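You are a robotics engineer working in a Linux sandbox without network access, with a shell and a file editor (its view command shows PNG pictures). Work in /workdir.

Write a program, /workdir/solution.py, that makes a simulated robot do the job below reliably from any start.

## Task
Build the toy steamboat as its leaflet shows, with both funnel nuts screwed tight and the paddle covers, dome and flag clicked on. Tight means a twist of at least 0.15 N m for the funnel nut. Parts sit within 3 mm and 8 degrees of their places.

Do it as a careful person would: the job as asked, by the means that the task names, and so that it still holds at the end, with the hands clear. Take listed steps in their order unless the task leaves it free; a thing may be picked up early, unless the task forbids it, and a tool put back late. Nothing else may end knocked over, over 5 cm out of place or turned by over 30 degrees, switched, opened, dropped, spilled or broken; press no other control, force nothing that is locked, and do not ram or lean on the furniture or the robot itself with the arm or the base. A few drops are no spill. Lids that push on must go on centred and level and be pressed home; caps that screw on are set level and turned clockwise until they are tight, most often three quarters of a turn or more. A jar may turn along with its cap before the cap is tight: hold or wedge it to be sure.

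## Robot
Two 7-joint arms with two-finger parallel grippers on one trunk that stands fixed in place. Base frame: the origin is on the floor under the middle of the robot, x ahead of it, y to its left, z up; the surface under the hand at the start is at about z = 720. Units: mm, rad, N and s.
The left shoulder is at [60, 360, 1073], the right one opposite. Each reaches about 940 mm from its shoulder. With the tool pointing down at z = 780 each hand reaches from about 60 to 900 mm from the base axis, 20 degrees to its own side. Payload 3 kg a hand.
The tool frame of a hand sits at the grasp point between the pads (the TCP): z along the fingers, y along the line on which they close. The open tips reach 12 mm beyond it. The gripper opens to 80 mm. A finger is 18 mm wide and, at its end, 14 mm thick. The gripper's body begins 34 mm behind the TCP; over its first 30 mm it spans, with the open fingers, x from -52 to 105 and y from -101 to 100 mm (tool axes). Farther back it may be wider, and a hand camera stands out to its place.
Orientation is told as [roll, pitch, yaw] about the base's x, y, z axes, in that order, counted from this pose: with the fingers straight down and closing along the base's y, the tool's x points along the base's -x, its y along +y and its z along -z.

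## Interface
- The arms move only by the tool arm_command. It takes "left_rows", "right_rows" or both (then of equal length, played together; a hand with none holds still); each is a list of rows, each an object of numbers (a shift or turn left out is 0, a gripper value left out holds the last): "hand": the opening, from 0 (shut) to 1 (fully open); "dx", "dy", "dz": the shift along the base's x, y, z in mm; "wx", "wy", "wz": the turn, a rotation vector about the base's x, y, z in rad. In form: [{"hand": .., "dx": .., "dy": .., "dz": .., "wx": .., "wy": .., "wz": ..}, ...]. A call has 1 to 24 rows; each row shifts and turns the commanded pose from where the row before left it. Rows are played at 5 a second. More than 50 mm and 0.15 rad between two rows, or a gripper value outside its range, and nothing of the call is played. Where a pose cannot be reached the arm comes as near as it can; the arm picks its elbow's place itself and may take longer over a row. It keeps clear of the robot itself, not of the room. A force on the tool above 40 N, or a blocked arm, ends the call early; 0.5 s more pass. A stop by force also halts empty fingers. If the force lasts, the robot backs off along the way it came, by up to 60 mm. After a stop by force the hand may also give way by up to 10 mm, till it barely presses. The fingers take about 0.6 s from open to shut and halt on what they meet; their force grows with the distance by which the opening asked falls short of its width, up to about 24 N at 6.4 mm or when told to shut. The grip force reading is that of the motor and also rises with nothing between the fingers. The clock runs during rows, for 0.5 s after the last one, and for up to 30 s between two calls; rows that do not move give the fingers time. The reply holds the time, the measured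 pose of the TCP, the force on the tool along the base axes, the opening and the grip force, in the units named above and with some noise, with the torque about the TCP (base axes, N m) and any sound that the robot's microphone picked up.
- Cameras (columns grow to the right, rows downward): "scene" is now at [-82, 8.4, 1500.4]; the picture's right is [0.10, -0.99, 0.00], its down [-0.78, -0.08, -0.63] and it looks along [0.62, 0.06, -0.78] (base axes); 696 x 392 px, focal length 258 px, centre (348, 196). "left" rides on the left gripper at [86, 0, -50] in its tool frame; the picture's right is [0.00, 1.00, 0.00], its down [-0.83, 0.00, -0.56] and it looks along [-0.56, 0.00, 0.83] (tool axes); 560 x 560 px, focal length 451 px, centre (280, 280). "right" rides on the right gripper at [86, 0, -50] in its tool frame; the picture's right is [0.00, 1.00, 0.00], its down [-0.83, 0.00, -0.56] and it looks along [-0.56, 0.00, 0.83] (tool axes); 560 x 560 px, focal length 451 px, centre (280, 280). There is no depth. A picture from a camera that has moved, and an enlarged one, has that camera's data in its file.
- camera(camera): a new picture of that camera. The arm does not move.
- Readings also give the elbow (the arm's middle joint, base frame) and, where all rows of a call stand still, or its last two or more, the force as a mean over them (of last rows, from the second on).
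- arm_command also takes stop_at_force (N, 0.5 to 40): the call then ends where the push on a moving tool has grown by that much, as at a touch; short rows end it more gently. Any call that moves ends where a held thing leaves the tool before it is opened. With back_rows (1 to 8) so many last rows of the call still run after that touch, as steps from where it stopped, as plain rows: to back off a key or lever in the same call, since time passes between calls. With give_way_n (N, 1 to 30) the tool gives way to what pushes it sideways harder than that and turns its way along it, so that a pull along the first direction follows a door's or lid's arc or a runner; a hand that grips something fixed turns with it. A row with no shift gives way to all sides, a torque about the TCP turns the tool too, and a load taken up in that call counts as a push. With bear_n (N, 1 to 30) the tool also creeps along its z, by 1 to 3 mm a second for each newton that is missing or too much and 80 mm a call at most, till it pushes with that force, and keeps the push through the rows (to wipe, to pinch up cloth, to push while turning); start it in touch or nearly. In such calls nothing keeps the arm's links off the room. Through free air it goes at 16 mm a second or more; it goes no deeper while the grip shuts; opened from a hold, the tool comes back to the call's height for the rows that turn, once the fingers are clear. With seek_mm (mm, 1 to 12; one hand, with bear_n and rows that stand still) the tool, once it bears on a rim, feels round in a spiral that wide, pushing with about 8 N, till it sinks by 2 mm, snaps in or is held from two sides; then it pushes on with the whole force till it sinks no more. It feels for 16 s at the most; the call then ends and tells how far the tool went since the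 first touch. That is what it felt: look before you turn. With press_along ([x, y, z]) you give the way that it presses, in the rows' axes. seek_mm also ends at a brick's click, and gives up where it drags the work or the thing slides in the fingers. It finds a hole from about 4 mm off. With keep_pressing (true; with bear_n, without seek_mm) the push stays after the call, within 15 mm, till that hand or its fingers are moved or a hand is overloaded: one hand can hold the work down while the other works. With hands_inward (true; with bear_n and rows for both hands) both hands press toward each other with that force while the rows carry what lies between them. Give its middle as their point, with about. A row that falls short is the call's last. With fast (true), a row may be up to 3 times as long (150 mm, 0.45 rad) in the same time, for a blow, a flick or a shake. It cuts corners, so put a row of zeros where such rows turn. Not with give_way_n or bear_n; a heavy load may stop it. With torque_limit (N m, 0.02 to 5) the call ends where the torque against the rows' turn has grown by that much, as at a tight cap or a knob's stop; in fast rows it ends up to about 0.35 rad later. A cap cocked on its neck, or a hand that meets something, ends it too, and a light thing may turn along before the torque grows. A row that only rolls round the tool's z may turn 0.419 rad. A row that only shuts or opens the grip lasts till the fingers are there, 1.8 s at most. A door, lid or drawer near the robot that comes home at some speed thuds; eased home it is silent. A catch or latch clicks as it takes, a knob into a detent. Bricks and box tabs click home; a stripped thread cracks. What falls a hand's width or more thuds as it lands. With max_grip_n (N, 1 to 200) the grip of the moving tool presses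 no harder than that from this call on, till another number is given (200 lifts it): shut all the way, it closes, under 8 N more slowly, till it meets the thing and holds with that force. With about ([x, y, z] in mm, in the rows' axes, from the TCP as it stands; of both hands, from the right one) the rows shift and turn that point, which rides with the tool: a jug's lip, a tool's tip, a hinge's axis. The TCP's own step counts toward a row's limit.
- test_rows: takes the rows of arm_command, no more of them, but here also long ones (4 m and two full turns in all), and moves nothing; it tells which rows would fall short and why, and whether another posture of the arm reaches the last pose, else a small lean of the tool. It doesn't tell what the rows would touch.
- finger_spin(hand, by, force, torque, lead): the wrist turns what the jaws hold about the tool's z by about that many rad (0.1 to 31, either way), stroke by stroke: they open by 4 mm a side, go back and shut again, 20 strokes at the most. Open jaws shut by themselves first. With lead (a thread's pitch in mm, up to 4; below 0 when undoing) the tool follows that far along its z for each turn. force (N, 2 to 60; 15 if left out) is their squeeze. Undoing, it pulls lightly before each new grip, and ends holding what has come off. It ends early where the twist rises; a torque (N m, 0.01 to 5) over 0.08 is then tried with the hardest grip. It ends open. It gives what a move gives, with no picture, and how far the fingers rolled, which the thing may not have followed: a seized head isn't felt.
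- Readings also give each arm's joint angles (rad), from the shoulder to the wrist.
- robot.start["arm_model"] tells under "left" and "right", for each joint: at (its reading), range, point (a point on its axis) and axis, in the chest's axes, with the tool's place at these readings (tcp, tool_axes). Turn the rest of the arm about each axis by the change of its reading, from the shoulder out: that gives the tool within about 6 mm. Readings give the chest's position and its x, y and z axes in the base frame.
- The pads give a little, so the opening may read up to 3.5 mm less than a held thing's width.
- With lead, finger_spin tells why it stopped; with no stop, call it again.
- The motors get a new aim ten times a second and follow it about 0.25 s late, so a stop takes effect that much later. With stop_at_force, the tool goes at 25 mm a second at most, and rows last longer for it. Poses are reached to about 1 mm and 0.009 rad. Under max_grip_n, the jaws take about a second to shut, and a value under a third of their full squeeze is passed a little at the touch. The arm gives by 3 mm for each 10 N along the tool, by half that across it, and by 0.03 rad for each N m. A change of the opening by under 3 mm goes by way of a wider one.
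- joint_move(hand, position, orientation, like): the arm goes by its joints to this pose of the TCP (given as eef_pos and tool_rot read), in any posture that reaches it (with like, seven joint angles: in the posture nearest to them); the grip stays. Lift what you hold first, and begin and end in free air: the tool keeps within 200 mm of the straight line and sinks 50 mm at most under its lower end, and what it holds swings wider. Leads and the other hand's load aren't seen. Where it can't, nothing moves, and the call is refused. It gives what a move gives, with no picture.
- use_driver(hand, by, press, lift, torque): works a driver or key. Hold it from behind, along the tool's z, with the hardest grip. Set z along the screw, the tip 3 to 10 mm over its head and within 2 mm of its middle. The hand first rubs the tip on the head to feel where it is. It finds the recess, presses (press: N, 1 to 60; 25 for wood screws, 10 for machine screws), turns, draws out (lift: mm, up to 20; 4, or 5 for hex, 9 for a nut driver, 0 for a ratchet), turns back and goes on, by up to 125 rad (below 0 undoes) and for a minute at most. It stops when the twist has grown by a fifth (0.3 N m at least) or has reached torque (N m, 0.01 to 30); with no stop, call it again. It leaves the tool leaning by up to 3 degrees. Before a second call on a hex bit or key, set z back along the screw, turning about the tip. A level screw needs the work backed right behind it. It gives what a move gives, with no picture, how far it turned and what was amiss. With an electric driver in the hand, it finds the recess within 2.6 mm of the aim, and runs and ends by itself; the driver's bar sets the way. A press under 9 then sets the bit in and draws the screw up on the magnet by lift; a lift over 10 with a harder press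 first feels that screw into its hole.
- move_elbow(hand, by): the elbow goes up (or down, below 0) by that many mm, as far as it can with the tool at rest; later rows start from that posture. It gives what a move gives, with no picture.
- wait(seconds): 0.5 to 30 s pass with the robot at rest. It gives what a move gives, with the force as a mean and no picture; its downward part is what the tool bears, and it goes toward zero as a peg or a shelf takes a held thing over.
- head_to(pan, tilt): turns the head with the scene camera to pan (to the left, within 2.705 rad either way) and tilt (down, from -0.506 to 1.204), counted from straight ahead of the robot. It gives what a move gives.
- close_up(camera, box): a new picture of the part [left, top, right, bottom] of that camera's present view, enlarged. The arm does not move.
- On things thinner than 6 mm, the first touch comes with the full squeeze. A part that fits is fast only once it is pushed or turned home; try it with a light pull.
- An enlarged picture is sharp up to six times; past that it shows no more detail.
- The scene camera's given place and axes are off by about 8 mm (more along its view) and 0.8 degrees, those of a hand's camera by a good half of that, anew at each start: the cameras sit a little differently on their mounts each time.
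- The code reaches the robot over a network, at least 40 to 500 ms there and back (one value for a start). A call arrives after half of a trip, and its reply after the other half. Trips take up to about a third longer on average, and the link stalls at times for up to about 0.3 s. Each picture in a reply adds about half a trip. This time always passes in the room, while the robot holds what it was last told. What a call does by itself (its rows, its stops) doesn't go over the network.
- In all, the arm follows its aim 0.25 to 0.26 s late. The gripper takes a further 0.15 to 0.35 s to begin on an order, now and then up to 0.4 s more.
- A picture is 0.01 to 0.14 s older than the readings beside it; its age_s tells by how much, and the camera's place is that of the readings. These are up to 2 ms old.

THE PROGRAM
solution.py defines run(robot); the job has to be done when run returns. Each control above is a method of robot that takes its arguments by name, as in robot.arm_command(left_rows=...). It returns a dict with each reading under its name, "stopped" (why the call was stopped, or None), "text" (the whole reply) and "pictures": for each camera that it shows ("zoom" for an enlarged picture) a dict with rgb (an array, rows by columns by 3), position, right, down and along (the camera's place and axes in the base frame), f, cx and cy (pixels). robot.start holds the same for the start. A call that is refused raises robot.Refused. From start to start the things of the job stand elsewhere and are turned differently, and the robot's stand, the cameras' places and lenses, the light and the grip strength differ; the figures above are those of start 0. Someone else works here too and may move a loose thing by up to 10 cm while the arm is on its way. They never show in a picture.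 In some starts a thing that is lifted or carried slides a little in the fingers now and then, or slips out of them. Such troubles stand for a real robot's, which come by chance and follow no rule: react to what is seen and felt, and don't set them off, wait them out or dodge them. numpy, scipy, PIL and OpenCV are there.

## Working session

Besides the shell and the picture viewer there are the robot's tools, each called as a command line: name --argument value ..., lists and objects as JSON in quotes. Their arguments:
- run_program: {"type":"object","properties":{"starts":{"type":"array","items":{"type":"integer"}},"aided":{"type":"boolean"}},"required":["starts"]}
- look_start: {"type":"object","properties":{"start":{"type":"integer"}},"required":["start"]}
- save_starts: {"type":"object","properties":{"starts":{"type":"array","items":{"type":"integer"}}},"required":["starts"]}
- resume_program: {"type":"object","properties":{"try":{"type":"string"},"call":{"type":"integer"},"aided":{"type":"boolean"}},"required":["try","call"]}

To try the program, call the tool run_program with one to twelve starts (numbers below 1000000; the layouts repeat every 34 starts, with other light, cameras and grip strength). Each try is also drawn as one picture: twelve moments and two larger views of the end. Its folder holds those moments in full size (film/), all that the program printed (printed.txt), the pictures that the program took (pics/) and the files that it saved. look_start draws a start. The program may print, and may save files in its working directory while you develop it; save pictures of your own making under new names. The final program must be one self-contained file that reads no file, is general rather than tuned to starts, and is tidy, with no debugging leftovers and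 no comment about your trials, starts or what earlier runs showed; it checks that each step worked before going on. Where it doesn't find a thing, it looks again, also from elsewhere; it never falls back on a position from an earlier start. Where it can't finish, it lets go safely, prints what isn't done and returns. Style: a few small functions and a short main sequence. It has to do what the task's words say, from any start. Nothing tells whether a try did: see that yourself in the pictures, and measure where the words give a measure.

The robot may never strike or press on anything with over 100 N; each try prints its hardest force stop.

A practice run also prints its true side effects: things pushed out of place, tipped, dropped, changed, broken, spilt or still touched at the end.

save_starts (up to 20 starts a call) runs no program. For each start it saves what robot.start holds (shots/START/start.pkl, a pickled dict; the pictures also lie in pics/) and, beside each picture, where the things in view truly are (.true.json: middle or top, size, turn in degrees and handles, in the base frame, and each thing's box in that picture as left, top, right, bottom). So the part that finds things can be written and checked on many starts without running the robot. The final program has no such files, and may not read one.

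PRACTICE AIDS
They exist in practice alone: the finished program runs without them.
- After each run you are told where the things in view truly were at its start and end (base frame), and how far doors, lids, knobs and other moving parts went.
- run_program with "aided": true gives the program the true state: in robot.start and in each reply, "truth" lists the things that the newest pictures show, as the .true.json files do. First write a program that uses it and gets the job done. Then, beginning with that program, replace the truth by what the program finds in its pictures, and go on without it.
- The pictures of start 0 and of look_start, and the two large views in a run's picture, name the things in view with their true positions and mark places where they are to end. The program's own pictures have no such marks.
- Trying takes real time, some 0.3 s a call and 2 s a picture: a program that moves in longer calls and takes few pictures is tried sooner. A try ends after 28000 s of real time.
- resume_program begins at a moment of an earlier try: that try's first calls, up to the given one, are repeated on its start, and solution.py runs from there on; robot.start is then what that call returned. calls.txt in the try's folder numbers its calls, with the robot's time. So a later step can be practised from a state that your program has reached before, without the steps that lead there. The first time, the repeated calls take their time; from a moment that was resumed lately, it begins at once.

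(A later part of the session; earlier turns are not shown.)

```bash
cd /workdir; cat src/d_arm.py src/e_plan.py
```

```text
# ---------------------------------------------------------------- the arms

class Trouble(Exception):
    """A step has not worked."""


FINGER = Shape(box(-9.5, 9.5, 0, 14, -12.5, 5, "hand"), box(-10.5, 10.5, 0, 25, 5, 35, "hand"))
CAMERA_IN_HAND = shift(-86, 0, 50) @ turn("y", -34.2)  # its -z is the line of sight
ROOM = 5  # by how much the open jaws are wider than a part, at least
GIVE = 0.5  # mm by which the hand yields to a newton


def hand_pose(reply, side):
    return pose(reply[side + "_eef_pos"], Rotation.from_euler("xyz", reply[side + "_tool_rot"]).as_matrix())


class Arm:
    """One arm with its hand and camera. Poses are those of the hand, in the hull's frame."""

    def __init__(self, robot, side, frame):
        self.robot, self.side, self.sign = robot, side, 1 if side == "left" else -1
        self.camera, self.shoulder = Camera(robot, side, frame), np.array([60, 360 * self.sign, 1073])
        self.sight, self.refused, self.heard = 1.0, [], ""
        self.note(robot.start)

    def note(self, reply):
        """Takes in the readings. They, and the aim that the motors were last given, are in the base frame."""
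        self.reading, self.opening = hand_pose(reply, self.side), reply[self.side + "_opening"]
        self.wound = np.abs(reply[self.side + "_joint angles"])[[2, 4]].max() > 0.9
        force = np.array(reply[self.side + "_force"])
        self.pressing = norm(force) > 3.5
        self.aim = pose(-GIVE * force * self.pressing) @ self.reading
        self.heard += reply.get("heard") or ""
        return reply["stopped"]

    @property
    def T(self):
        return inv(self.camera.frame) @ self.reading

    @property
    def parking(self):
        return inv(self.camera.frame) @ shift(380, 600 * self.sign, 1080) @ turn("z", -20 * self.sign)

    @property
    def home(self):
        return shift(-150 * self.sign, -130, 220) @ turn("z", 90 - 45 * self.sign)

    def fingers(self, width=0):
        return [(FINGER, self.T @ turn("z", a) @ shift(y=max(self.opening, width) / 2)) for a in (0, 180)]

    def yaw(self, T):
        """For a pose in the base frame: the yaw in the middle of the wrist's range, and the twist from there."""
        x, y, _ = T[:3, 3] + 200 * T[:3, 2] - self.shoulder
        middle = np.arctan2(y, x) - self.sign * np.pi / 4
        return middle, (np.arctan2(T[1, 0] - T[0, 1], T[0, 0] + T[1, 1]) - middle + np.pi) % (2 * np.pi) - np.pi

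    def strain(self, T):
        """How awkward a pose is for this arm; infinite where it is out of reach."""
        lean = angle(UP, T[:3, 2])
        if lean > 66 or abs(T[2, 1]) > 0.45 or any(norm((T - U) * [40, 40, 40, 1]) < 12 for U in self.refused):
            return np.inf
        T = self.camera.frame @ T
        twist, change = abs(np.degrees(self.yaw(T)[1])), angle(T[:3, 0], self.reading[:3, 0])
        way = self.shoulder - apply(T, 207 * UP)
        reach = norm(way - 88 * unit(way - T[:3, 2] * (way @ T[:3, 2])))
        if twist > 160 or not 225 < reach < 715:
            return np.inf
        return (twist / 150) ** 4 + lean / 60 + max(0, 300 - reach, reach - 620) / 50 + min(change, 20) / 80

    def path(self, poses, mm, radians):
        """The poses with steps between them, turning the way that the wrist can go."""
        stops = [np.r_[T[:3, 3], lean_of(T)[:2], sum(self.yaw(T))] for T in self.camera.frame @ poses]
        path = [poses[0]]
        for a, b in zip(stops, stops[1:]):
            count = int(max(norm((b - a)[:3]) / mm, (norm((b - a)[3:5]) + abs(b - a)[5]) / radians)) + 1
            for p in np.linspace(a, b, count + 1)[1:]:
                path.append(inv(self.camera.frame) @ nudge(np.r_[p[:5], 0]) @ turn("z", np.degrees(p[5])))
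        return path

    def rows(self, poses, mm, radians):
        path = self.camera.frame @ self.path([inv(self.camera.frame) @ self.aim, *poses], mm, radians)
        steps = [np.r_[B[:3, 3] - A[:3, 3], step_of(B @ inv(A))[3:]] for A, B in zip(path, path[1:])]
        return [dict(zip(("dx", "dy", "dz", "wx", "wy", "wz"), step.tolist())) for step in steps]

    def reaches(self, *poses):
        reply = self.robot.test_rows(**{self.side + "_rows": self.rows(poses, 600, 1.5)})
        return self.side + " hand would fall short" not in reply

    def manages(self, *stages):
        """Whether the arm gets through these lists of poses; if not, it refuses the end of the first that fails."""
        if self.reaches(*chain(*stages)):
            return True
        self.refused += [stage[-1] for k, stage in enumerate(stages, 1) if not self.reaches(*chain(*stages[:k]))][:1]
        return False

    def command(self, rows, goal=None, **options):
        """Plays rows that lead to a goal; returns why they were stopped, if they were."""
        for k in range(0, len(rows), 24):
            if stopped := self.note(self.robot.arm_command(**{self.side + "_rows": rows[k:k + 24]}, **options)):
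                return stopped
        # A single arrival is off by chance; only a part of its error is worth making up for.
        if goal is not None and (self.pressing or apart(goal, self.T) < 3):
            self.aim = self.camera.frame @ goal @ nudge(0.35 * step_of(inv(goal) @ self.T) * (not self.pressing))

    def move(self, *poses, opening=None):
        rows = self.rows(poses, 45, 0.14)
        if opening is not None:
            rows[0]["hand"] = min(opening / 80, 1)
        stopped = self.command(rows + [{}], poses[-1])
        if stopped or apart(self.T, poses[-1]) > 8:
            raise Trouble(f"the {self.side} arm did not arrive: {stopped or 'it fell short'}")

    def swing(self, T):
        """Goes by the joints to a pose high over the table, ending with the elbow up."""
        T = self.camera.frame @ T
        x, y, _ = T[:3, 3] - self.shoulder
        self.note(self.robot.joint_move(hand=self.side, position=T[:3, 3].tolist(),
                                        orientation=Rotation.from_matrix(T[:3, :3]).as_euler("xyz").tolist(),
                                        like=[float(-self.sign * np.arctan2(y, x)), 0, 0, 2.3, 0, 1, -0.8]))

    def ease(self):
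        """Stops pressing."""
        if self.pressing:
            self.command(self.rows([self.T], 4, 0.05) + [{}], self.T)

    def feel(self, T, force, mm=4):
        """Goes gently to a pose, or till it touches something; returns whether it did."""
        touched = bool(self.command(self.rows([T], mm, 0.05), T, stop_at_force=force)) or self.pressing
        self.ease()
        return touched

    def centre(self, T):
        """Goes gently to a pose, and tries again while it is off sideways; returns whether it touched something."""
        for _ in range(5):
            if self.feel(T, 5):
                return True
            if norm((self.T - T)[:2, 3]) < 0.55:
                break
        return False

    def seek(self):
        """Feels round for the hole under what the hand holds."""
        self.command([{}] * 3, bear_n=8, seek_mm=3, press_along=[0, 0, -1])
        self.ease()

    def grip(self, opening):
        self.command([{"hand": min(opening / 80, 1)}, {}, {}], inv(self.camera.frame) @ self.aim)

    def screw(self):
        """Turns what the jaws hold clockwise for a while; returns whether it has come tight."""
        stopped = self.note(self.robot.finger_spin(hand=self.side, by=25, force=20, torque=0.25, lead=1.8))
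        return "torque" in (stopped or "")


# ---------------------------------------------------------------- planning grasps and paths

PITCHES = [0] + [sign * a for a in (12, 25, 40, 52, 64, 77, 90, 116, 132, 150) for sign in (1, -1)]


def hand_boxes(opening):
    """The half of the hand on its +y side, as the low and the high corners of boxes."""
    w = opening / 2
    boxes = np.array([(-9, w, -12, 9, w + 14, 4), (-9, w, 4, 9, w + 17, 9), (-9, w, 9, 9, w + 20.5, 15),
                      (-10, w, 15, 10, w + 25, 35), (-20, 0, 34.5, 20, 100, 105), (20, 0, 44.5, 54, 17, 105),
                      (-107, 0, 49, -73, 14, 95), (-77, 0, 69, -20, 6, 95), (-50, 0, 105, 50, 100, 300)])
    return boxes[:, :3], boxes[:, 3:]


def gap(T, opening, cloud):
    """How near the hand at pose T comes to the points, up to 20 mm."""
    low, high = hand_boxes(opening)
    points = apply(inv(T), cloud).astype(np.float32)
    points[:, 1] = abs(points[:, 1])
    points = points[((points > low.min(0) - 20) & (points < high.max(0) + 20)).all(1)][:, None]
    return norm(np.maximum(np.maximum(low - points, points - high), 0), axis=2).min(initial=20)


def near(cloud, T):
    return cloud[(norm(cloud[:, :2] - T[:2, 3], axis=1) < 190) & (cloud[:, 2] > T[2, 3] - 30)]


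def clearance(points):
    """How near the points come to the floor."""
    return (points[:, 2] - floor_under(points)).min(initial=100)


def height(T, opening):
    """How near the hand at pose T comes to the floor."""
    low, high = hand_boxes(opening)
    corners = np.concatenate([np.where(pick, low, high) for pick in product((0, 1), (0, 1), [1])])
    return clearance(apply(T, np.r_[corners, corners * [1, -1, 1]]))


@cache
def grasps(kind):
    """The hand's poses in the part's frame, as (cost, pose, width), the best first."""
    found = []
    for rank, (pinch, width) in enumerate(kind.pinches):
        for pitch, yaw in product(PITCHES, (0, 180) if kind.spins == 1 else [0]):
            grasp = pinch @ turn("z", yaw) @ turn("y", pitch) @ shift(z=8)
            if (abs(pitch) <= 90 or not kind.flips) and gap(grasp, width + ROOM + 2, kind.shape.cloud) > 2:
                found.append((0.3 * rank + abs(pitch) / 20, grasp, width))
    return sorted(found, key=lambda grasp: grasp[0])


def twins(kind, T):
    """The poses in which a part would look as it does at T, apart from flips."""
    if kind.spins:
        return [T @ turn("z", a) for a in range(0, 360, 360 // kind.spins)]
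    x, y, _ = T[2, :3] if abs(T[2, 2]) < 0.999 else T[0, :3]
    return [T @ turn("z", np.degrees(np.arctan2(y, x)) + a) for a in range(0, 360, 15)]


def astray(kind, T, seat):
    """How far a part at pose T is from its pose in the seat, as a share of what is let pass."""
    tilt, spin = (angle(T[:3, k], seat[:3, k]) for k in (2, 0))
    degrees = max(min(tilt, 180 - tilt) if kind.flips else tilt, (0, spin, min(spin, 180 - spin))[kind.spins])
    return max(norm(apply(T - seat, kind.shape.middle)) / 2.7, degrees / 6.5)


def best_hold(arm, grasp, width, poses, cloud, slide, limit=np.inf):
    """Of a part's poses the one where the hand has the most ease and room: (cost, part's pose, hand's rise)."""
    best, opening = (limit, None, 0), width + ROOM
    for strain, T in sorted(((arm.strain(T @ grasp), T) for T in poses), key=lambda s: s[0]):
        for rise in np.arange(slide, -1, -1) if strain + 0.15 < best[0] else ():
            hand = shift(z=rise) @ T @ grasp
            if height(hand, opening) < 1 or (room := gap(hand, opening, cloud)) < 0.7:
                break
            cost = strain + rise / 4 + 1.5 / room
            if cost < best[0] and gap(hand @ shift(z=25), opening, cloud) > 0.7:
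                best = cost, T, rise
    return best if best[1] is not None else (np.inf, None, 0)


def free_spots(part, cloud):
    """The places on the board with the most room round them for a part, the nearer ones first."""
    radius = norm(part.kind.shape.corners[:, :2], axis=1).max()
    round_it = np.array(list(product((-radius, radius), (-radius, radius), [0])))
    spots = [p for p in product(range(-220, 301, 20), range(-210, 61, 20), [BOARD])
             if (floor_under(p + round_it) == BOARD).all()]
    room = cKDTree(cloud[cloud[:, 2] > BOARD + 2, :2]).query(np.array(spots)[:, :2])[0] - radius
    order = np.argsort(norm(spots - part.T[:3, 3], axis=1) / 20 - np.minimum(room, 65))
    return [spots[k] for k in order[:4] if room[k] > 8]


def best_rest(arm, kind, grasp, width, spots, cloud, limit=np.inf):
    """Where to stand a part that is held so, as nearly as it will sit in its seat: (cost, part's pose)."""
    wanted = angle(UP, next(seat for seat in SEATS if seat.kind is kind).T[:3, 2])
    attitudes = [pose(R=(turn("y", lean) @ inv(grasp))[:3, :3]) for lean in range(-64, 65)]
    tilts = np.array([abs(angle(UP, A[:3, 2]) - wanted) for A in attitudes])
    for k in sorted(range(tilts.argmin() % 6, len(tilts), 6), key=lambda k: tilts[k]):
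        corners = apply(attitudes[k], kind.shape.corners)
        standing = pose(-np.r_[corners.mean(0)[:2], corners[:, 2].min()]) @ attitudes[k]
        poses = [pose(spot) @ turn("z", a) @ standing for spot in spots for a in range(0, 360, 30)]
        cost, T, _ = best_hold(arm, grasp, width, poses, cloud, 0, limit - tilts[k] / 6)
        if T is not None:
            return cost + tilts[k] / 6, T
    return np.inf, None


def jaws(T, width, cloud):
    """How wide to open round a part: as wide as there is room for."""
    room = {more: min(gap(T, width + more, cloud), 4 * height(T, width + more), 4) for more in (16, 12, 8, ROOM)}
    return width + max(room, key=room.get)


def viewpoint(point, distance, yaw, tilt):
    """The hand's pose that turns its camera to a point, from this far and tilted so far from straight down."""
    return pose(point) @ turn("yz", (-tilt, yaw)) @ shift(z=distance) @ inv(CAMERA_IN_HAND)


def raised(T, z):
    return shift(z=max(0, z - T[2, 3])) @ T


def lookout(arm, point, opening, cloud, other=None, tilts=(34, 55)):
    """A free pose from which the hand's camera sees a point from near, and from another side than from `other`."""
    def sight(T):
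        return unit((T @ CAMERA_IN_HAND)[:3, 3] - point)

    def cost(T):
        turning = 0 if other is None else angle(T[:3, 0], other[:3, 0])
        return min(arm.strain(T), 50) + T[2, 3] / 60 + turning / 100

    poses = [viewpoint(point, *how) for how in product((150, 190, 250), range(0, 360, 15), tilts)]
    poses = sorted((T for T in poses if other is None or angle(sight(T), sight(other)) > 29), key=cost)
    return next((T for T in poses if min(gap(T, opening, cloud), height(T, opening)) > 14), poses[0])


def route(arm, goal, opening, cloud, load):
    """The lowest way to the goal that keeps the hand, and the points that it carries, clear of the cloud."""
    start, tree = arm.T, cKDTree(cloud)

    def clear(T):
        carried = apply(T, load)
        return (height(T, opening) > 12 and clearance(carried) > 10 and gap(T, opening, cloud) > 12
                and np.isinf(tree.query(carried, distance_upper_bound=10)[0]).all())

    for a, b in sorted(product(range(0, 301, 30), repeat=2), key=lambda z: sum(z) + max(z) / 9):
        way = [raised(start, a), raised(goal, b)]
        if min(a - start[2, 3], b - goal[2, 3]) > -30 and all(map(clear, arm.path(way, 20, 0.15)[1:-1])):
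            return way + [goal]
    return [raised(start, 300), raised(goal, 300), goal]
```

```bash
cd /workdir; cat src/f_job.py
```

```text
# ---------------------------------------------------------------- the table

@dataclass(eq=False)
class Part:
    kind: Kind
    T: np.ndarray
    seat: Seat = None  # once it is seen to sit there

    @property
    def middle(self):
        return apply(self.T, self.kind.shape.middle)


class Table:
    """What is known of the things on the table, and the looks that tell it."""

    def __init__(self, robot):
        frame = shift(600, 0, 764) @ turn("z", -90)
        self.robot, self.head = robot, Camera(robot, "scene", frame)
        self.arms = [Arm(robot, side, frame) for side in ("right", "left")]
        self.hull, self.parts, self.leaflet = Part(HULL, np.eye(4)), [], None
        self.busy = None  # the arm that is over the table
        self.held = self.grasp = self.width = None  # its part, its pose in the part's frame, the width it pinches

    def loose(self):
        return [part for part in self.parts if not part.seat]

    def missing(self, kind):
        return sum(seat.kind is kind for seat in SEATS) - sum(part.kind is kind for part in self.parts)

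    def at(self, seat):
        return self.hull.T @ seat.T

    def things(self, *but):
        parts = [(part.kind.shape, part.T) for part in (self.hull, *self.parts) if part not in but]
        return [(LEAFLET.shape, self.leaflet), (HOLDERS, np.eye(4))] + parts

    def cloud(self, *but):
        return np.concatenate([apply(T, shape.cloud[::9 if shape is LEAFLET.shape else 1])
                               for shape, T in self.things(*but)])

    def way(self, arm, goal, opening=None):
        load = apply(inv(self.grasp), self.held.kind.shape.cloud[::3]) if self.held else np.zeros((0, 3))
        return route(arm, goal, max(arm.opening, opening or 0), self.cloud(self.held), load)

    def unwind(self, arm, goal):
        """Takes a hand up, and by the joints to a goal, for an arm winds itself up as it follows rows."""
        way = self.way(arm, arm.home)
        arm.command(arm.rows(way if arm.reaches(*way) else [raised(arm.T, 220)], 45, 0.14))
        arm.swing(goal)

    def use(self, arm):
        """Makes room for an arm, or with None for the head's view."""
        if self.busy not in (None, arm):
            self.unwind(self.busy, self.busy.parking)
        self.busy = arm

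    def travel(self, arm, goal, opening=None):
        self.use(arm)
        if not arm.reaches(*(way := self.way(arm, goal, opening))):
            self.unwind(arm, arm.home)
            if not arm.manages(way := self.way(arm, goal, opening)):
                raise Trouble(f"the {arm.side} arm does not reach that far")
        arm.move(*way, opening=opening)

    def block(self, views, *but):
        """Tells the views which known things may hide others."""
        for view in views:
            view.blockers = [b for b in view.blockers if b[0] is FINGER] + [(PLATE, np.eye(4))] + self.things(*but)
        return views

    def look(self, arm):
        view = arm.camera.look()
        view.blockers = arm.fingers(self.width if self.held else 0)
        return view

    def look_from(self, arm, poses, opening=None):
        return [self.travel(arm, T, opening) or self.look(arm) for T in poses]

    def find_hull(self):
        for arm in self.arms:
            arm.move(arm.parking)
        self.robot.head_to(pan=0, tilt=0.8)
        head, wide = self.head, self.head.look()
        head.tint = np.full(3, 150 / np.median(wide.rgb.max(2)))
        for x, y in ((0, 0), (-300, 0), (300, 0), (0, -150), (0, 200)):
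            view = head.close_up(wide, list(product((x - 400, x + 400), (y - 220, y + 230), [-15])))
            spots = [pose(view.ground(pixel, 0)) for _, _, pixel in strongest(seeds(view, HULL))[:3]]
            found = [recognise(view, HULL, [T @ turn("z", a) @ shift(-40) for a in range(0, 360, 12)]) for T in spots]
            if found and strongest(found)[0][0] > 0.35:
                break
        else:
            raise Trouble("the hull is not in sight")
        head.frame = head.frame @ strongest(found)[0][1]
        head.calibrate([view], FIXTURES, (6, 4, 3, 2, 1.2, 1))
        head.balance([view])
        for arm in self.arms:
            arm.camera.frame = head.frame
        view = head.close_up(wide, list(product((-400, 450), (60, 330), (TABLE, 120))))
        stands = [shift(x, 150, TABLE) @ turn("z", a) for a in range(-28, 29, 4) for x in (-40, 80)]
        self.leaflet = recognise(view, LEAFLET, stands, (2, 2, 0.01, 0.01, 0.01, 1))[1]
        self.leaflet[1, 3] = max(self.leaflet[1, 3], 122)  # It stands clear of the board.

    def calibrate(self, arm):
        """Shows the hull to a hand's camera from several sides."""
        camera, views, offsets = arm.camera, [], []
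        for x, distance, yaw, tilt in ((40, 340, 5, 35), (20, 290, 80, 50), (40, 320, 165, 20), (20, 230, 90, 10)):
            views += self.look_from(arm, [viewpoint((x, 0, 0), distance, 90 - arm.sign * yaw, tilt)], opening=80)
            offsets.append((arm.reading @ CAMERA_IN_HAND - views[-1].told)[:3, 3])
        camera.offset = np.mean(offsets, 0)
        self.block(views, self.hull)
        _, T = fit(views[:1], HULL.shape, np.eye(4), (20, 14, 10, 7, 5), (25, 25, 10, 0.01, 0.01, 0.03))
        camera.frame = camera.frame @ T
        arm.sight = camera.calibrate(views, HULL.shape, (8, 6, 4, 3, 1.5, 0.8, 0.5, 0.4))
        camera.balance(self.block(views))

    def collect(self, views):
        """Finds the loose parts anew in these views; those on the hull and those that they don't show are kept."""
        old = [part for part in self.loose() if floor_under(part.middle[None])[0] < 0]
        self.parts = [part for part in self.parts if part not in old]
        for kind in SEARCH_ORDER:
            if missing := self.missing(kind):
                self.parts += [Part(kind, T) for _, T in search(self.block(views), kind, missing)]
        for part in old:
            if self.missing(part.kind) and all(norm(part.middle - other.middle) > 20 for other in self.loose()):
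                self.parts.append(part)

    def survey(self):
        """Looks the table over with the head's camera."""
        self.use(None)
        wide = self.head.look()
        self.collect([self.head.close_up(wide, list(product((x, x + 380), (y, y + 290), (TABLE, -10))))
                      for x in (-470, -160, 150) for y in (-310, -70)])

    def sweep(self):
        """Looks the table over with the hands' cameras."""
        views = []
        for x, y in product((350, 130, -90, -310), (-180, 70)):
            arm = self.arms[x < 0]
            poses = [viewpoint((x, y, BOARD), 340, yaw, tilt) for yaw in range(0, 360, 30) for tilt in (15, 25)]
            views += self.look_from(arm, [min(poses, key=arm.strain)], opening=80)
        self.collect(views)

    def refit(self, views, part):
        """Brings a loose part's pose up to date from near views; raises if the part is not there."""
        arm, found = self.busy, locate(self.block(views, part), part.kind, part.T)
        if found is None:  # It has been moved, or something is in the way of a view.
            views = views + self.look_from(arm, [lookout(arm, part.middle, arm.opening, self.cloud(), tilts=[8])])
            found = locate(self.block(views, part), part.kind, part.T)
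        if found is None:
            self.parts.remove(part)
            raise Trouble(f"the {part.kind.name} is no longer where it was")
        sunk = -clearance(apply(found, part.kind.shape.corners))
        part.T = shift(z=sunk if 0 < sunk < 4 else 0) @ found

    def follow_hull(self, views):
        """Sees where the hull, which has some play in its cradle, has got to with all that sits on it."""
        freedom = (1, 1, 0.05, 1e-4, 1e-4, 0.006)
        self.hull.T = fit(self.block(views, self.hull), HULL.shape, self.hull.T, (2, 1.2, 0.8, 0.5), freedom)[1]
        for part in self.parts:
            part.T = self.at(part.seat) if part.seat else part.T

    def inspect(self, views, part, seat):
        """Sees whether a part sits in its seat; raises, with its pose brought up to date, if not."""
        self.follow_hull(views)
        shape, end = part.kind.shape, self.at(seat)
        support, T = fit(self.block(views, part), shape, end, (1.5, 0.8, 0.5), (1, 1, 1, 0.02, 0.02, 0.05))
        better, U = strongest(pin_down(views, shape, start) for start in (T, part.T))[0]
        part.T, part.seat = U if better > max(support + 0.04, 0.35) else T, None
        if max(support, better) < 0.22:
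            self.refit(views, part)
        if astray(part.kind, part.T, end) > (2 if seat.fastening else 1):
            raise Trouble(f"the {part.kind.name} does not sit right")
        part.T, part.seat = end, seat


# ---------------------------------------------------------------- the job

@dataclass
class Plan:
    """An arm takes a part that lies at `start` and sets it down in a seat or aside; take and put are its poses."""
    arm: Arm
    width: float
    start: np.ndarray
    take: np.ndarray
    put: np.ndarray
    seat: Seat


class Job(Table):
    """The steps that are done on the table."""

    def open_seats(self):
        return [seat for seat in SEATS if all(part.seat is not seat for part in self.parts)]

    def tried(self, step, *arguments):
        """Does a step; if it meets trouble, tells that and returns None."""
        try:
            return step(*arguments)
        except (Trouble, self.robot.Refused) as trouble:
            print(trouble)

    def plan(self, part, seat, *gone):
        """The easiest way to take a part to its seat or, with no seat, to stand it on a free spot; or None."""
        kind, best, cheapest, cloud = part.kind, None, np.inf, self.cloud(part, *gone)
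        here, there = near(cloud, part.T), near(cloud, seat.T) if seat else free_spots(part, cloud)
        flips = [part.T, part.T @ about(kind.shape.middle, turn("x", 180))][:1 + kind.flips]
        starts = [T for flip in flips for T in twins(kind, flip)]
        for (cost, grasp, width), arm in product(grasps(kind), self.arms):
            cost += 0.3 * (arm is not self.busy) + 12 * max(0, 0.55 - arm.sight)
            if cost > cheapest or seat and seat.fastening == "screw" and grasp[2, 2] < 0.999:
                continue
            take, start, rise = best_hold(arm, grasp, width, starts, here, 4, cheapest - cost)
            if start is None:
                continue
            hand, limit = shift(z=rise) @ start @ grasp, cheapest - cost - take
            grasp = inv(start) @ hand
            if seat:
                put, end, rise = best_hold(arm, grasp, width, twins(kind, self.at(seat)), there, seat.slide, limit)
            else:
                (put, end), rise = best_rest(arm, kind, grasp, width, there, cloud, limit), 0
            if end is not None:
                cheapest, best = cost + take + put, Plan(arm, width, start, hand, shift(z=rise) @ end @ grasp, seat)
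        return best

    def approach(self, part, seat):
        """Brings a hand over a part and sees it from there; returns the plan, or None if no grasp has room."""
        seen = []
        for _ in range(12):
            plan = seat and self.plan(part, seat) or self.plan(part, None)
            if not plan and seen:
                return None
            arm = plan.arm if plan else self.arms[int(part.middle[0] < 20)]
            opening = jaws(plan.take, plan.width, self.cloud(part)) if plan else 80
            hover = plan.take @ shift(z=50) if plan else lookout(arm, part.middle, opening, self.cloud())
            if arm in seen and (apart(arm.T, hover) < 18 or seen.count(arm) > 1):
                self.travel(arm, hover, opening)
                return plan
            self.use(arm)
            if arm.wound and not seen:
                self.unwind(arm, arm.home)
            side = lookout(arm, part.middle, opening, self.cloud(), hover)
            stages = [[hover, plan.take], [raised(plan.take, 90), raised(plan.put, 130), plan.put]] if plan else []
            if arm.manages([side], *stages):
                self.refit(self.look_from(arm, [side, hover], opening), part)
                seen.append(arm)
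        raise Trouble(f"no hand gets over the {part.kind.name}")

    def in_the_way(self, part):
        """The loose neighbour that most likely leaves no room round a part."""
        others = sorted(self.loose(), key=lambda other: norm(other.middle - part.middle))[1:4]
        others = [other for other in others if self.plan(part, None, other)] or others
        if not others or norm(others[0].middle - part.middle) > 150:
            raise Trouble(f"there is no way to grasp the {part.kind.name}")
        return others[0]

    def take(self, part, plan):
        arm, hand, opening = plan.arm, plan.take, plan.arm.opening
        if (arm.centre(hand @ shift(z=30)) or arm.centre(hand)) and apart(arm.T, hand) > 3:
            arm.refused.append(hand)
            raise Trouble(f"the hand met something on its way to the {part.kind.name}")
        # The jaws will centre the part and square it.
        self.grasp = inv(plan.start) @ hand @ nudge(step_of(inv(hand) @ arm.T) * [1, 0, 1, 0, 1, 0])
        arm.grip(0)
        if not -5 < arm.opening - plan.width < 2.5 or arm.feel(shift(z=35) @ arm.T, 7, mm=5) and arm.opening > 3:
            arm.grip(opening)
            raise Trouble(f"the {part.kind.name} could not be picked up")
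        self.held, self.width = part, plan.width
        self.check_jaws()

    def check_jaws(self):
        if self.busy.opening < max(self.width - 9, 0.6 * self.width):
            part, self.held = self.held, None
            self.parts.remove(part)
            raise Trouble(f"the {part.kind.name} slipped out of the fingers")

    def check_grasp(self):
        """Sees how the held part now sits between the fingers, and where the hull is under it."""
        self.check_jaws()
        arm, part = self.busy, self.held
        views = self.block([self.look(arm)], part)
        self.grasp = grasp_seen(views[0], part.kind, arm.T, self.grasp)
        part.T = arm.T @ inv(self.grasp)
        self.follow_hull(views)

    def hover(self, seat):
        """Carries the held part to just over its seat; returns its pose in the seat and how high to let it go."""
        arm = self.busy
        for count in range(5):
            ends, cloud = twins(seat.kind, self.at(seat)), near(self.cloud(self.held), seat.T)
            _, end, rise = best_hold(arm, self.grasp, self.width, ends, cloud, seat.slide + 2)
            off_axis = self.grasp[2, 2] < 0.996 or norm(self.grasp[:2, 3]) > 2.5
            if end is None or off_axis and seat.fastening == "screw":
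                raise Trouble(f"the {seat.kind.name} sits askew in the fingers")
            over = shift(z=max(seat.lead, rise) + 16) @ end @ self.grasp
            if count and apart(arm.T, over) < 7:
                return end, rise
            self.travel(arm, over)
            self.check_grasp()
        raise Trouble(f"the {seat.kind.name} keeps shifting in the fingers")

    def lower(self, seat, end, rise):
        """Feels the held part on to its mate and down; returns whether it went in."""
        arm, home = self.busy, end @ self.grasp
        enough = home[2, 3] + {"screw": 12.2, "click": 3.2, "": rise + 2.5}[seat.fastening]
        arm.centre(shift(z=max(seat.lead + 3, rise)) @ home)
        for may_seek in (True, False):
            while (before := arm.T[2, 3]) > enough or before > home[2, 3] + rise + 1 and not seat.fastening:
                arm.feel(shift(z=rise or -3) @ home, 5, mm=2.5)
                self.check_jaws()
                if arm.T[2, 3] > before - 1:
                    break
            if arm.T[2, 3] < enough:
                return True
            if may_seek:
                arm.seek()
                home[:2, 3] = arm.T[:2, 3]
        return False

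    def click(self):
        """Presses the held part home; returns whether it is fast."""
        arm = self.busy
        for force in (12, 22):
            arm.feel(shift(z=-16) @ arm.T, force, mm=1.5)
            if "snap" in arm.heard:
                return True
        return arm.feel(shift(z=8) @ arm.T, 4, mm=1.5)

    def screw(self, seat):
        """Turns the held nut down its stud; returns whether it came tight."""
        tight = any(self.busy.screw() for _ in range(6))
        self.grasp = inv(self.at(seat)) @ self.busy.T
        return tight

    def let_go(self):
        """Opens the jaws and draws the hand back gently."""
        arm, part, self.held = self.busy, self.held, None
        part.T = arm.T @ inv(self.grasp)
        arm.grip(jaws(arm.T, self.width, self.cloud(part)))
        arm.feel(arm.T @ shift(z=20), 6, mm=3)
        arm.move(arm.T @ shift(z=30))

    def mount(self, seat):
        """Puts the held part in its seat, fastens it and sees that it sits right."""
        arm, part = self.busy, self.held
        for _ in range(3):
            arm.heard = ""
            end, rise = self.hover(seat)
            if self.lower(seat, end, rise) and (seat.fastening != "click" or self.click()):
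                break
            arm.feel(shift(z=end[2, 3] + seat.lead + 10 - (arm.T @ inv(self.grasp))[2, 3]) @ arm.T, 12)
        else:
            raise Trouble(f"the {part.kind.name} does not go home")
        slack = seat.fastening == "screw" and not self.screw(seat)
        self.let_go()
        views = [self.look(arm)] + self.look_from(arm, [lookout(arm, part.middle, arm.opening, self.cloud(), arm.T)])
        if slack:
            self.refit(views, part)
            raise Trouble(f"the {part.kind.name} does not come tight")
        self.inspect(views, part, seat)

    def set_aside(self):
        """Stands the held part on a free spot or, failing that, lowers it where it is."""
        arm, part, cloud = self.busy, self.held, self.cloud(self.held)
        _, end = best_rest(arm, part.kind, self.grasp, self.width, free_spots(part, cloud), cloud)
        if end is not None:
            self.tried(self.travel, arm, shift(z=25) @ end @ self.grasp)
        self.check_jaws()
        arm.feel(shift(z=TABLE - arm.T[2, 3]) @ arm.T, 4, mm=2.5)
        self.let_go()

    def recover(self):
        """Gets the busy hand empty and clear of things after a trouble."""
        if self.busy:
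            self.busy.ease()
            self.busy.feel(raised(self.busy.T, min(self.busy.T[2, 3] + 40, 120)), 10, mm=5)
        if self.held:
            self.check_jaws()
            self.set_aside()

    def advance(self, seat):
        """Mounts a part in the seat, or else stands it or what is in its way elsewhere; raises at a trouble."""
        parts = [part for part in self.loose() if part.kind is seat.kind]
        if not parts:
            raise Trouble(f"the {seat.kind.name} is not in sight")
        part = min(parts, key=lambda part: norm(part.middle - seat.T[:3, 3]))
        plan = self.approach(part, seat) or self.approach(part := self.in_the_way(part), None)
        if not plan:
            raise Trouble(f"there is no room round the {seat.kind.name}")
        self.take(part, plan)
        self.mount(seat) if plan.seat else self.set_aside()
        return True

    def place(self, seat):
        """Gets a part into a seat, looking the table over after each trouble; returns whether it sits there."""
        looks = cycle([self.survey, self.survey, self.sweep])
        for arm in self.arms:
            arm.refused = []
        for _ in range(14):
            if not self.tried(self.advance, seat):
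                self.tried(self.recover)
                self.tried(next(looks))
            if seat not in self.open_seats():
                return True
        return False

    def review(self):
        """Looks once more at the parts that nothing holds down; returns whether they all still sit."""
        arm = max(self.arms, key=lambda arm: arm.sight)
        views = self.look_from(arm, [viewpoint((50, 0, 30), 290, yaw, 30) for yaw in (55, 125)], opening=80)
        for part in [part for part in self.parts if part.kind in (DUCK, DOME, FLAG, BUOYS[-1])]:
            self.tried(self.inspect, views, part, part.seat)
        return not self.open_seats()

    def build(self):
        self.find_hull()
        self.survey()
        for arm in self.arms:
            self.calibrate(arm)
        for _ in range(2):
            if not all(map(self.place, self.open_seats())) or self.review():
                break


def run(robot):
    job = Job(robot)
    job.tried(job.build)
    if job.held:
        job.tried(job.recover)
    job.tried(job.use, None)
    left = [seat.kind.name for seat in job.open_seats()]
    print("Not done: " + ", ".join(left) if left else "The steamboat is built.")
```

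```bash
cd /workdir; cat dev/hook.py; cat dev/pl.py; cat dev/cases.py; cat /tmp/t7.py; cat /tmp/t3.py; ls runs
```

```text
# ================================================================ DEV HOOK (not part of the final program)
import pickle as _pk, time as _tm, traceback as _tb, os as _os, sys as _sy
np.set_printoptions(suppress=True, precision=1, linewidth=200)
import builtins as _b
def print(*a, **k):
    if "file" in k: return _b.print(*a, **k)
    _b.print("PRINT", *a, file=_LOG, flush=True); _NP[0] += 1
    if _NP[0] <= 5 or str(a[0])[:4] in ('Not ', 'The '): _b.print(*[str(x)[:90] for x in a], **k)
_LOG, _IMS, _N, _NP = open("log.txt", "w"), [], [0], [0]
def _p(*a):
    print(*a, file=_LOG, flush=True)
def _f(T):
    l = np.degrees(lean_of(T)); return "[%.1f %.1f %.1f | %.1f %.1f %.0f]" % (*T[:3, 3], *l[:2], np.degrees(np.arctan2(T[1, 0] - T[0, 1], T[0, 0] + T[1, 1])))
def _draw(views, shape, T, text, size=200):
    ims = []
    for v in views:
        im = np.ascontiguousarray(v.rgb[:, :, ::-1]); U = v.outline(shape, T, 120)[1]
        C = v.pixel(apply(T, shape.corners)); c = (C.max(0) + C.min(0)) / 2; h = min((C.max(0) - C.min(0)).max() * .7, 330); o = c - h; k = size / (2 * h)
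        im = cv2.warpAffine(im, np.array([[k, 0, -k * o[0]], [0, k, -k * o[1]]]), (size, size), flags=cv2.INTER_AREA)
        for u in (U - o) * k: cv2.circle(im, tuple(np.round(u * 8).astype(int)), 5, (0, 255, 0), -1, cv2.LINE_AA, 3)
        t = "%d %s" % (len(_IMS), text)
        cv2.putText(im, t, (2, 12), 0, .42, (0, 0, 0), 3); cv2.putText(im, t, (2, 12), 0, .42, (0, 255, 255), 1); ims.append(im)
    _IMS.append(0); cv2.imwrite("o%03d.jpg" % (len(_IMS) - 1), np.hstack(ims)); return "img %d" % (len(_IMS) - 1)
_SH = {id(k.shape): k.name for k in SEARCH_ORDER + [LEAFLET, HULL]}; _SH[id(FINGER)] = "finger"; _SH[id(PLATE)] = "plate"; _SH[id(HOLDERS)] = "holders"
def _case(what, views, **k):
    vs = [dict(png=cv2.imencode(".png", v.rgb)[1], told=v.told, f=v.told_f, centre=v.centre, cam=(v.camera.frame, v.camera.mount, v.camera.lens, v.camera.tint, v.camera.offset),
               blockers=[(_SH[id(s)], T) for s, T in v.blockers]) for v in views]
    _pk.dump(dict(what=what, views=vs, **k), open("case%03d.pkl" % len(_IMS), "wb"))
class _Spy:
    def __init__(s, robot): s.r = robot; s.start = robot.start; s.Refused = robot.Refused; s.job = None
    def __getattr__(s, name):
        def call(**kw):
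            r = getattr(s.r, name)(**kw); _N[0] += 1
            if name in ("camera", "close_up", "head_to"):
                if r.get("heard"): _p("   HEARD", r["heard"])
                return r
            if name == "test_rows":
                for k in r:
                    if "fall short" in k: _p("   #%d test_rows" % _N[0], k, str(r[k])[:140])
                return r
            side = kw.get("hand") or ("left" if "left_rows" in kw else "right")
            arm = [a for a in s.job.arms if a.side == side][0]; T = inv(arm.camera.frame) @ hand_pose(r, side)
            opts = " ".join("%s=%s" % (k[:4], v) for k, v in kw.items() if not k.endswith("_rows") and k not in ("hand", "press_along", "position", "orientation", "like"))
            if name == "joint_move" or name == "arm_command" and len(kw[side + "_rows"]) > 6: opts += " q" + str(np.array(r[side + "_joint angles"]))
            extra = {k: v for k, v in r.items() if "mean force" not in k and k not in s.start and k not in ("pictures", "truth") and "joints allow" not in k and "arm_model" != k and not k.startswith("stopped")}
            held = " part " + _f(T @ inv(s.job.grasp)) if s.job.held else " " + _f(T)
            st = (r["stopped"] or "").replace("the force on the tool changed by as much as was asked; the commanded pose now lies on the row's line, as far along as the tool got", "TOUCH").replace("stopped in row", "row")
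            _p("   #%d %.0fs %s %s%s F%s o%.1f" % (_N[0], r["time_s"], side[0], name if name != "arm_command" else len(kw[side + "_rows"]), held, np.array(r[side + "_force"]) @ arm.camera.frame[:3, :3], r[side + "_opening"]),
               opts, st[:140], extra or "")
            return r
        return call
def _sup(vs, kind, T): return "sup %.2f sc %s" % (fit(vs, kind.shape, T, (.5,), [.1] * 3 + [.001] * 3)[0], " ".join("%.2f" % score(v, kind, T)[0] for v in vs))
_locate, _grasp_seen, _inspect, _collect, _calibrate = locate, grasp_seen, Table.inspect, Table.collect, Table.calibrate
def locate(views, kind, T):
    U = _locate(views, kind, T); _case("locate", views, kind=kind.name, T=T, out=U); V = T if U is None else U
    _p(" refit", kind.name, "LOST" if U is None else "", _f(V), "moved", norm(apply(T - V, kind.shape.middle)).round(1), _sup(views, kind, V), _draw(views, kind.shape, V, "see " + kind.name)); return U
def grasp_seen(view, kind, hand, grasp):
    g = _grasp_seen(view, kind, hand, grasp); T = hand @ inv(g); _case("grasp", [view], kind=kind.name, hand=hand, grasp=grasp, out=g)
    _p(" in hand", kind.name, "slip", _f(inv(g) @ grasp), _sup([view], kind, T), _draw([view], kind.shape, T, "held")); return g
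def _new_inspect(self, views, part, seat):
    T0 = part.T
    try: _inspect(self, views, part, seat)
    finally:
        end = self.at(seat); self.block(views, part); _case("inspect", views, kind=part.kind.name, T=T0, end=end)
        s, U = pin_down(views, part.kind.shape, end)
        _p(" INSPECT", part.kind.name, "OK" if part.seat else "BAD " + _f(part.T), "off", apply(U - end, part.kind.shape.middle), "astray %.2f" % astray(part.kind, U, end), _sup(views, part.kind, U), _draw(views, part.kind.shape, U if part.seat else part.T, "set"))
_follow, _plan = Table.follow_hull, Job.plan
def _new_follow(self, views):
    _follow(self, views); T = self.hull.T; _p(" hull %.1f %.1f %.1f %.2f" % (*T[:3, 3], np.degrees(np.arctan2(T[1, 0], T[0, 0]))))
def _new_plan(self, part, seat, *gone):
    t = _tm.process_time(); p = _plan(self, part, seat, *gone)
    _p(" plan", part.kind.name, "seat" if seat else "aside", [g.kind.name for g in gone] or "", "%s take %s put %s w%.0f" % (p.arm.side, _f(p.take), _f(p.put), p.width) if p else "NONE", "%.1fs" % (_tm.process_time() - t)); return p
Table.follow_hull, Job.plan = _new_follow, _new_plan
def _new_collect(self, views):
    _collect(self, views); _case("collect", views, kind="hull"); _IMS.append(0)
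    _p("survey %d:" % (len(_IMS) - 1), "; ".join("%s %d %d t%d" % (p.kind.name.split()[-1] if "buoy" not in p.kind.name else p.kind.name[:6], *p.middle[:2], angle(p.T[:3, 2], UP)) for p in self.parts if not p.seat), "MISSING", [k.name for k in SEARCH_ORDER if self.missing(k)])
def _new_calibrate(self, arm):
    _calibrate(self, arm); c = arm.camera; _p("leaflet", _f(self.leaflet), "calib", arm.side, "%.2f" % arm.sight, _f(c.frame), step_of(c.mount)[:3], "%.4f" % c.lens, c.tint.round(2).tolist())
Table.inspect, Table.collect, Table.calibrate = _new_inspect, _new_collect, _new_calibrate
def _state(job):
    cam = lambda c: (c.frame, c.mount, c.lens, c.tint, c.offset)
    return dict(head=cam(job.head), arms=[(cam(a.camera), a.sight) for a in job.arms], leaflet=job.leaflet, hull=job.hull.T, busy=job.busy and job.busy.side,
                parts=[(p.kind.name, p.T, p.seat and SEATS.index(p.seat)) for p in job.parts])
def _load(job, st):
    job.head.frame, job.head.mount, job.head.lens, job.head.tint, job.head.offset = st["head"]
    for a, (c, q) in zip(job.arms, st["arms"]):
        a.camera.frame, a.camera.mount, a.camera.lens, a.camera.tint, a.camera.offset = c; a.sight = q
        if a.side == st["busy"]: job.busy = a
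    job.leaflet = st["leaflet"]; job.hull.T = st.get("hull", np.eye(4))
    job.parts = [Part([k for k in SEARCH_ORDER if k.name == n][0], T, None if s is None or s is False else SEATS[s]) for n, T, s in st["parts"]]
_init, _place, _run = Job.__init__, Job.place, run
def _new_init(self, robot):
    _init(self, robot); robot.job = self
def _new_place(self, seat):
    k = SEATS.index(seat)
    if k < _FROM or k >= _TO: return True
    _p("== seat", k, seat.kind.name, "after call", _N[0], "cpu %.0f" % _tm.process_time()); _pk.dump(_state(self), open("state%02d.pkl" % k, "wb"))
    ok = _place(self, seat)
    if not ok: _p("FAILED seat", k); _b.print("FAILED", k); _FAILED.append(k)
    return ok or len(_FAILED) < 3
_FAILED, _review = [], Job.review
Job.review = lambda self: True if _FAILED or _FROM or _TO < 19 else _review(self)
Job.__init__, Job.place = _new_init, _new_place
def run(robot):
    global _FROM, _TO
    _FROM, _TO = globals().get("_SPANS", {}).get(robot.start["right_eef_pos"][0], (_FROM, _TO))
    if _STATE:
        import base64
        Table.find_hull = lambda self: _load(self, _pk.loads(base64.b64decode(_STATE)))
        Table.calibrate = lambda self, arm: None
        real = Table.survey
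        def once(self): Table.survey = real
        Table.survey = once
    try:
        _run(_Spy(robot))
    except Exception:
        _p(_tb.format_exc()); _b.print(_tb.format_exc()[-150:])
    _p("end cpu %.0f" % _tm.process_time())
exec(open('/workdir/dev/cases.py').read())
class R0:
    start=pickle.load(open('/workdir/shots/0/start.pkl','rb'))
    class Refused(Exception): pass
def load(run,k):
    st=pickle.load(open('/workdir/runs/%s/state%02d.pkl'%(run,k),'rb')); job=Job(R0)
    for a,(c,q) in zip(job.arms,st['arms']):
        a.camera.frame,a.camera.mount,a.camera.lens,a.camera.tint,a.camera.offset=c; a.sight=q; a.reading=a.camera.frame@a.home
    job.leaflet=st['leaflet']; job.parts=[Part(KINDS[n],T,None if s is None or s is False else SEATS[s]) for n,T,s in st['parts']]
    return job
def lay(k,xy,R):
    c=apply(R,k.shape.corners); m=apply(R,k.shape.middle)
    return shift(xy[0]-m[0],xy[1]-m[1],floor_under(np.array([[*xy,0]]))[0]-c[:,2].min())@R
def chain_plan(job,part,seat,verbose=True):
    out=[]; t=time.process_time()
    for n in range(4):
        p=job.plan(part,seat) or job.plan(part,None)
        if not p: out.append('NONE'); break
        out.append('%s %s %.0f>%.0f'%('seat' if p.seat else 'aside',p.arm.side[0],angle(UP,p.take[:3,2]),angle(UP,p.put[:3,2])))
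        if p.seat: break
        end=p.put@inv(inv(p.start)@p.take); tilt=angle(UP,end[:3,2]); out[-1]+=' t%.0f'%tilt
        # let it settle on the nearest stable side
        lean=lean_of(end); spare=(norm(lean)+np.pi/4)%(np.pi/2)-np.pi/4
        R=nudge(np.r_[0,0,0,-spare*unit(lean)])@pose(R=end[:3,:3]); part.T=lay(part.kind,apply(end,part.kind.shape.middle)[:2],R)
    return ' | '.join(out)+'  %.1fs'%(time.process_time()-t)
exec(open('/workdir/dev/lib.py').read())
KINDS={k.name:k for k in SEARCH_ORDER+[LEAFLET,HULL]}
def case(f):
    c=pickle.load(open(f,'rb')); vs=[]
    for d in c['views']:
        v=View.__new__(View); cam=Camera(None,'x',None); cam.frame,cam.mount,cam.lens,cam.tint,cam.offset=d['cam']
        v.camera,v.told,v.told_f,v.centre=cam,d['told'],d['f'],d['centre']; v.rgb=cv2.imdecode(d['png'],1); v.size=np.array(v.rgb.shape[1::-1]); v.maps={}
        v.blockers=[]
        for n,T in d['blockers']:
            if n=='fixtures': v.blockers+=[(HULL.shape,T),(PLATE,T),(HOLDERS,T)]
            else: v.blockers.append((dict(finger=FINGER,plate=PLATE,holders=HOLDERS).get(n) or KINDS[n].shape,T))
        vs.append(v)
    c['views']=vs; c['kind']=KINDS[c['kind']]; c['n']=int(f[-7:-4]); c['run']=f.split('/')[-2]; return c
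def cases(pattern,what=None,kind=None):
    for f in sorted(glob.glob('/workdir/runs/%s/case*.pkl'%pattern)):
        c=pickle.load(open(f,'rb'))
        if (what is None or c['what'] in what) and (kind is None or kind in c['kind']): yield case(f)
def fm(T):
    l = np.degrees(lean_of(T)); return "[%.1f %.1f %.1f | %.1f %.1f %.1f]" % (*T[:3, 3], *l[:2], np.degrees(np.arctan2(T[1, 0] - T[0, 1], T[0, 0] + T[1, 1])))
exec(open('/workdir/dev/pl.py').read())
job=load('019_start13',15); p=[p for p in job.loose() if p.kind is FLAG][0]
p.T=case('/workdir/runs/019_start13/case047.pkl')['out']; print(p.T)
q=job.plan(p,SEATS[15]) or job.plan(p,None); print(q and (q.width,fm(q.take),fm(q.put),fm(inv(q.start)@q.take)))
print(chain_plan(job,p,SEATS[15]))
for xy in ((200,-130),(-330,-60),(400,-200),(300,130)):
  for roll in (14,166):
    for w in (0,90,180,270):
        job.parts=[q for q in job.parts if q is p or norm(q.middle[:2]-xy)>80]
        p.T=lay(FLAG,xy,turn('zxz',(roll,90,w))); q=job.plan(p,SEATS[15]) or job.plan(p,None); print(xy,roll,w,q and q.width,q and fm(inv(q.start)@q.take),chain_plan(job,p,SEATS[15]),flush=True)
exec(open('/workdir/dev/cases.py').read())
import sys
R=[]
for c in cases(sys.argv[1],['locate']):
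    vs,k=c['views'],c['kind']; U=c['T'] if c['out'] is None else c['out']
    U=pin_down(vs,k.shape,U)[1]
    s=[fit([v],k.shape,U,(.5,),[.1]*3+[.001]*3)[0] for v in vs]; sc=[score(v,k,U)[0] for v in vs]; n=[len(v.outline(k.shape,U,200)[0]) for v in vs]
    if min(s)<.4: print(c['run'],c['n'],k.name,'LOST' if c['out'] is None else '',np.round(s,2),np.round(sc,2),n)
002_start1
003_start0
004_start0
005_start0
006_start0
007_start0
008_start10
008_start14
008_start19
008_start6
009_start0
010_start34
010_start35
010_start36
010_start37
010_start38
010_start39
010_start41
010_start42
010_start43
010_start45
011_start0
012_start0
012_start1
012_start2
012_start3
013_start0
013_start1
013_start2
013_start3
013_start4
013_start5
013_start7
014_start1
014_start2
014_start3
014_start4
014_start5
014_start7
015_start7
016_start7
017_start0
017_start14
017_start19
017_start3
017_start4
017_start6
018_start4
019_start0
019_start13
019_start14
019_start18
019_start19
019_start6
```

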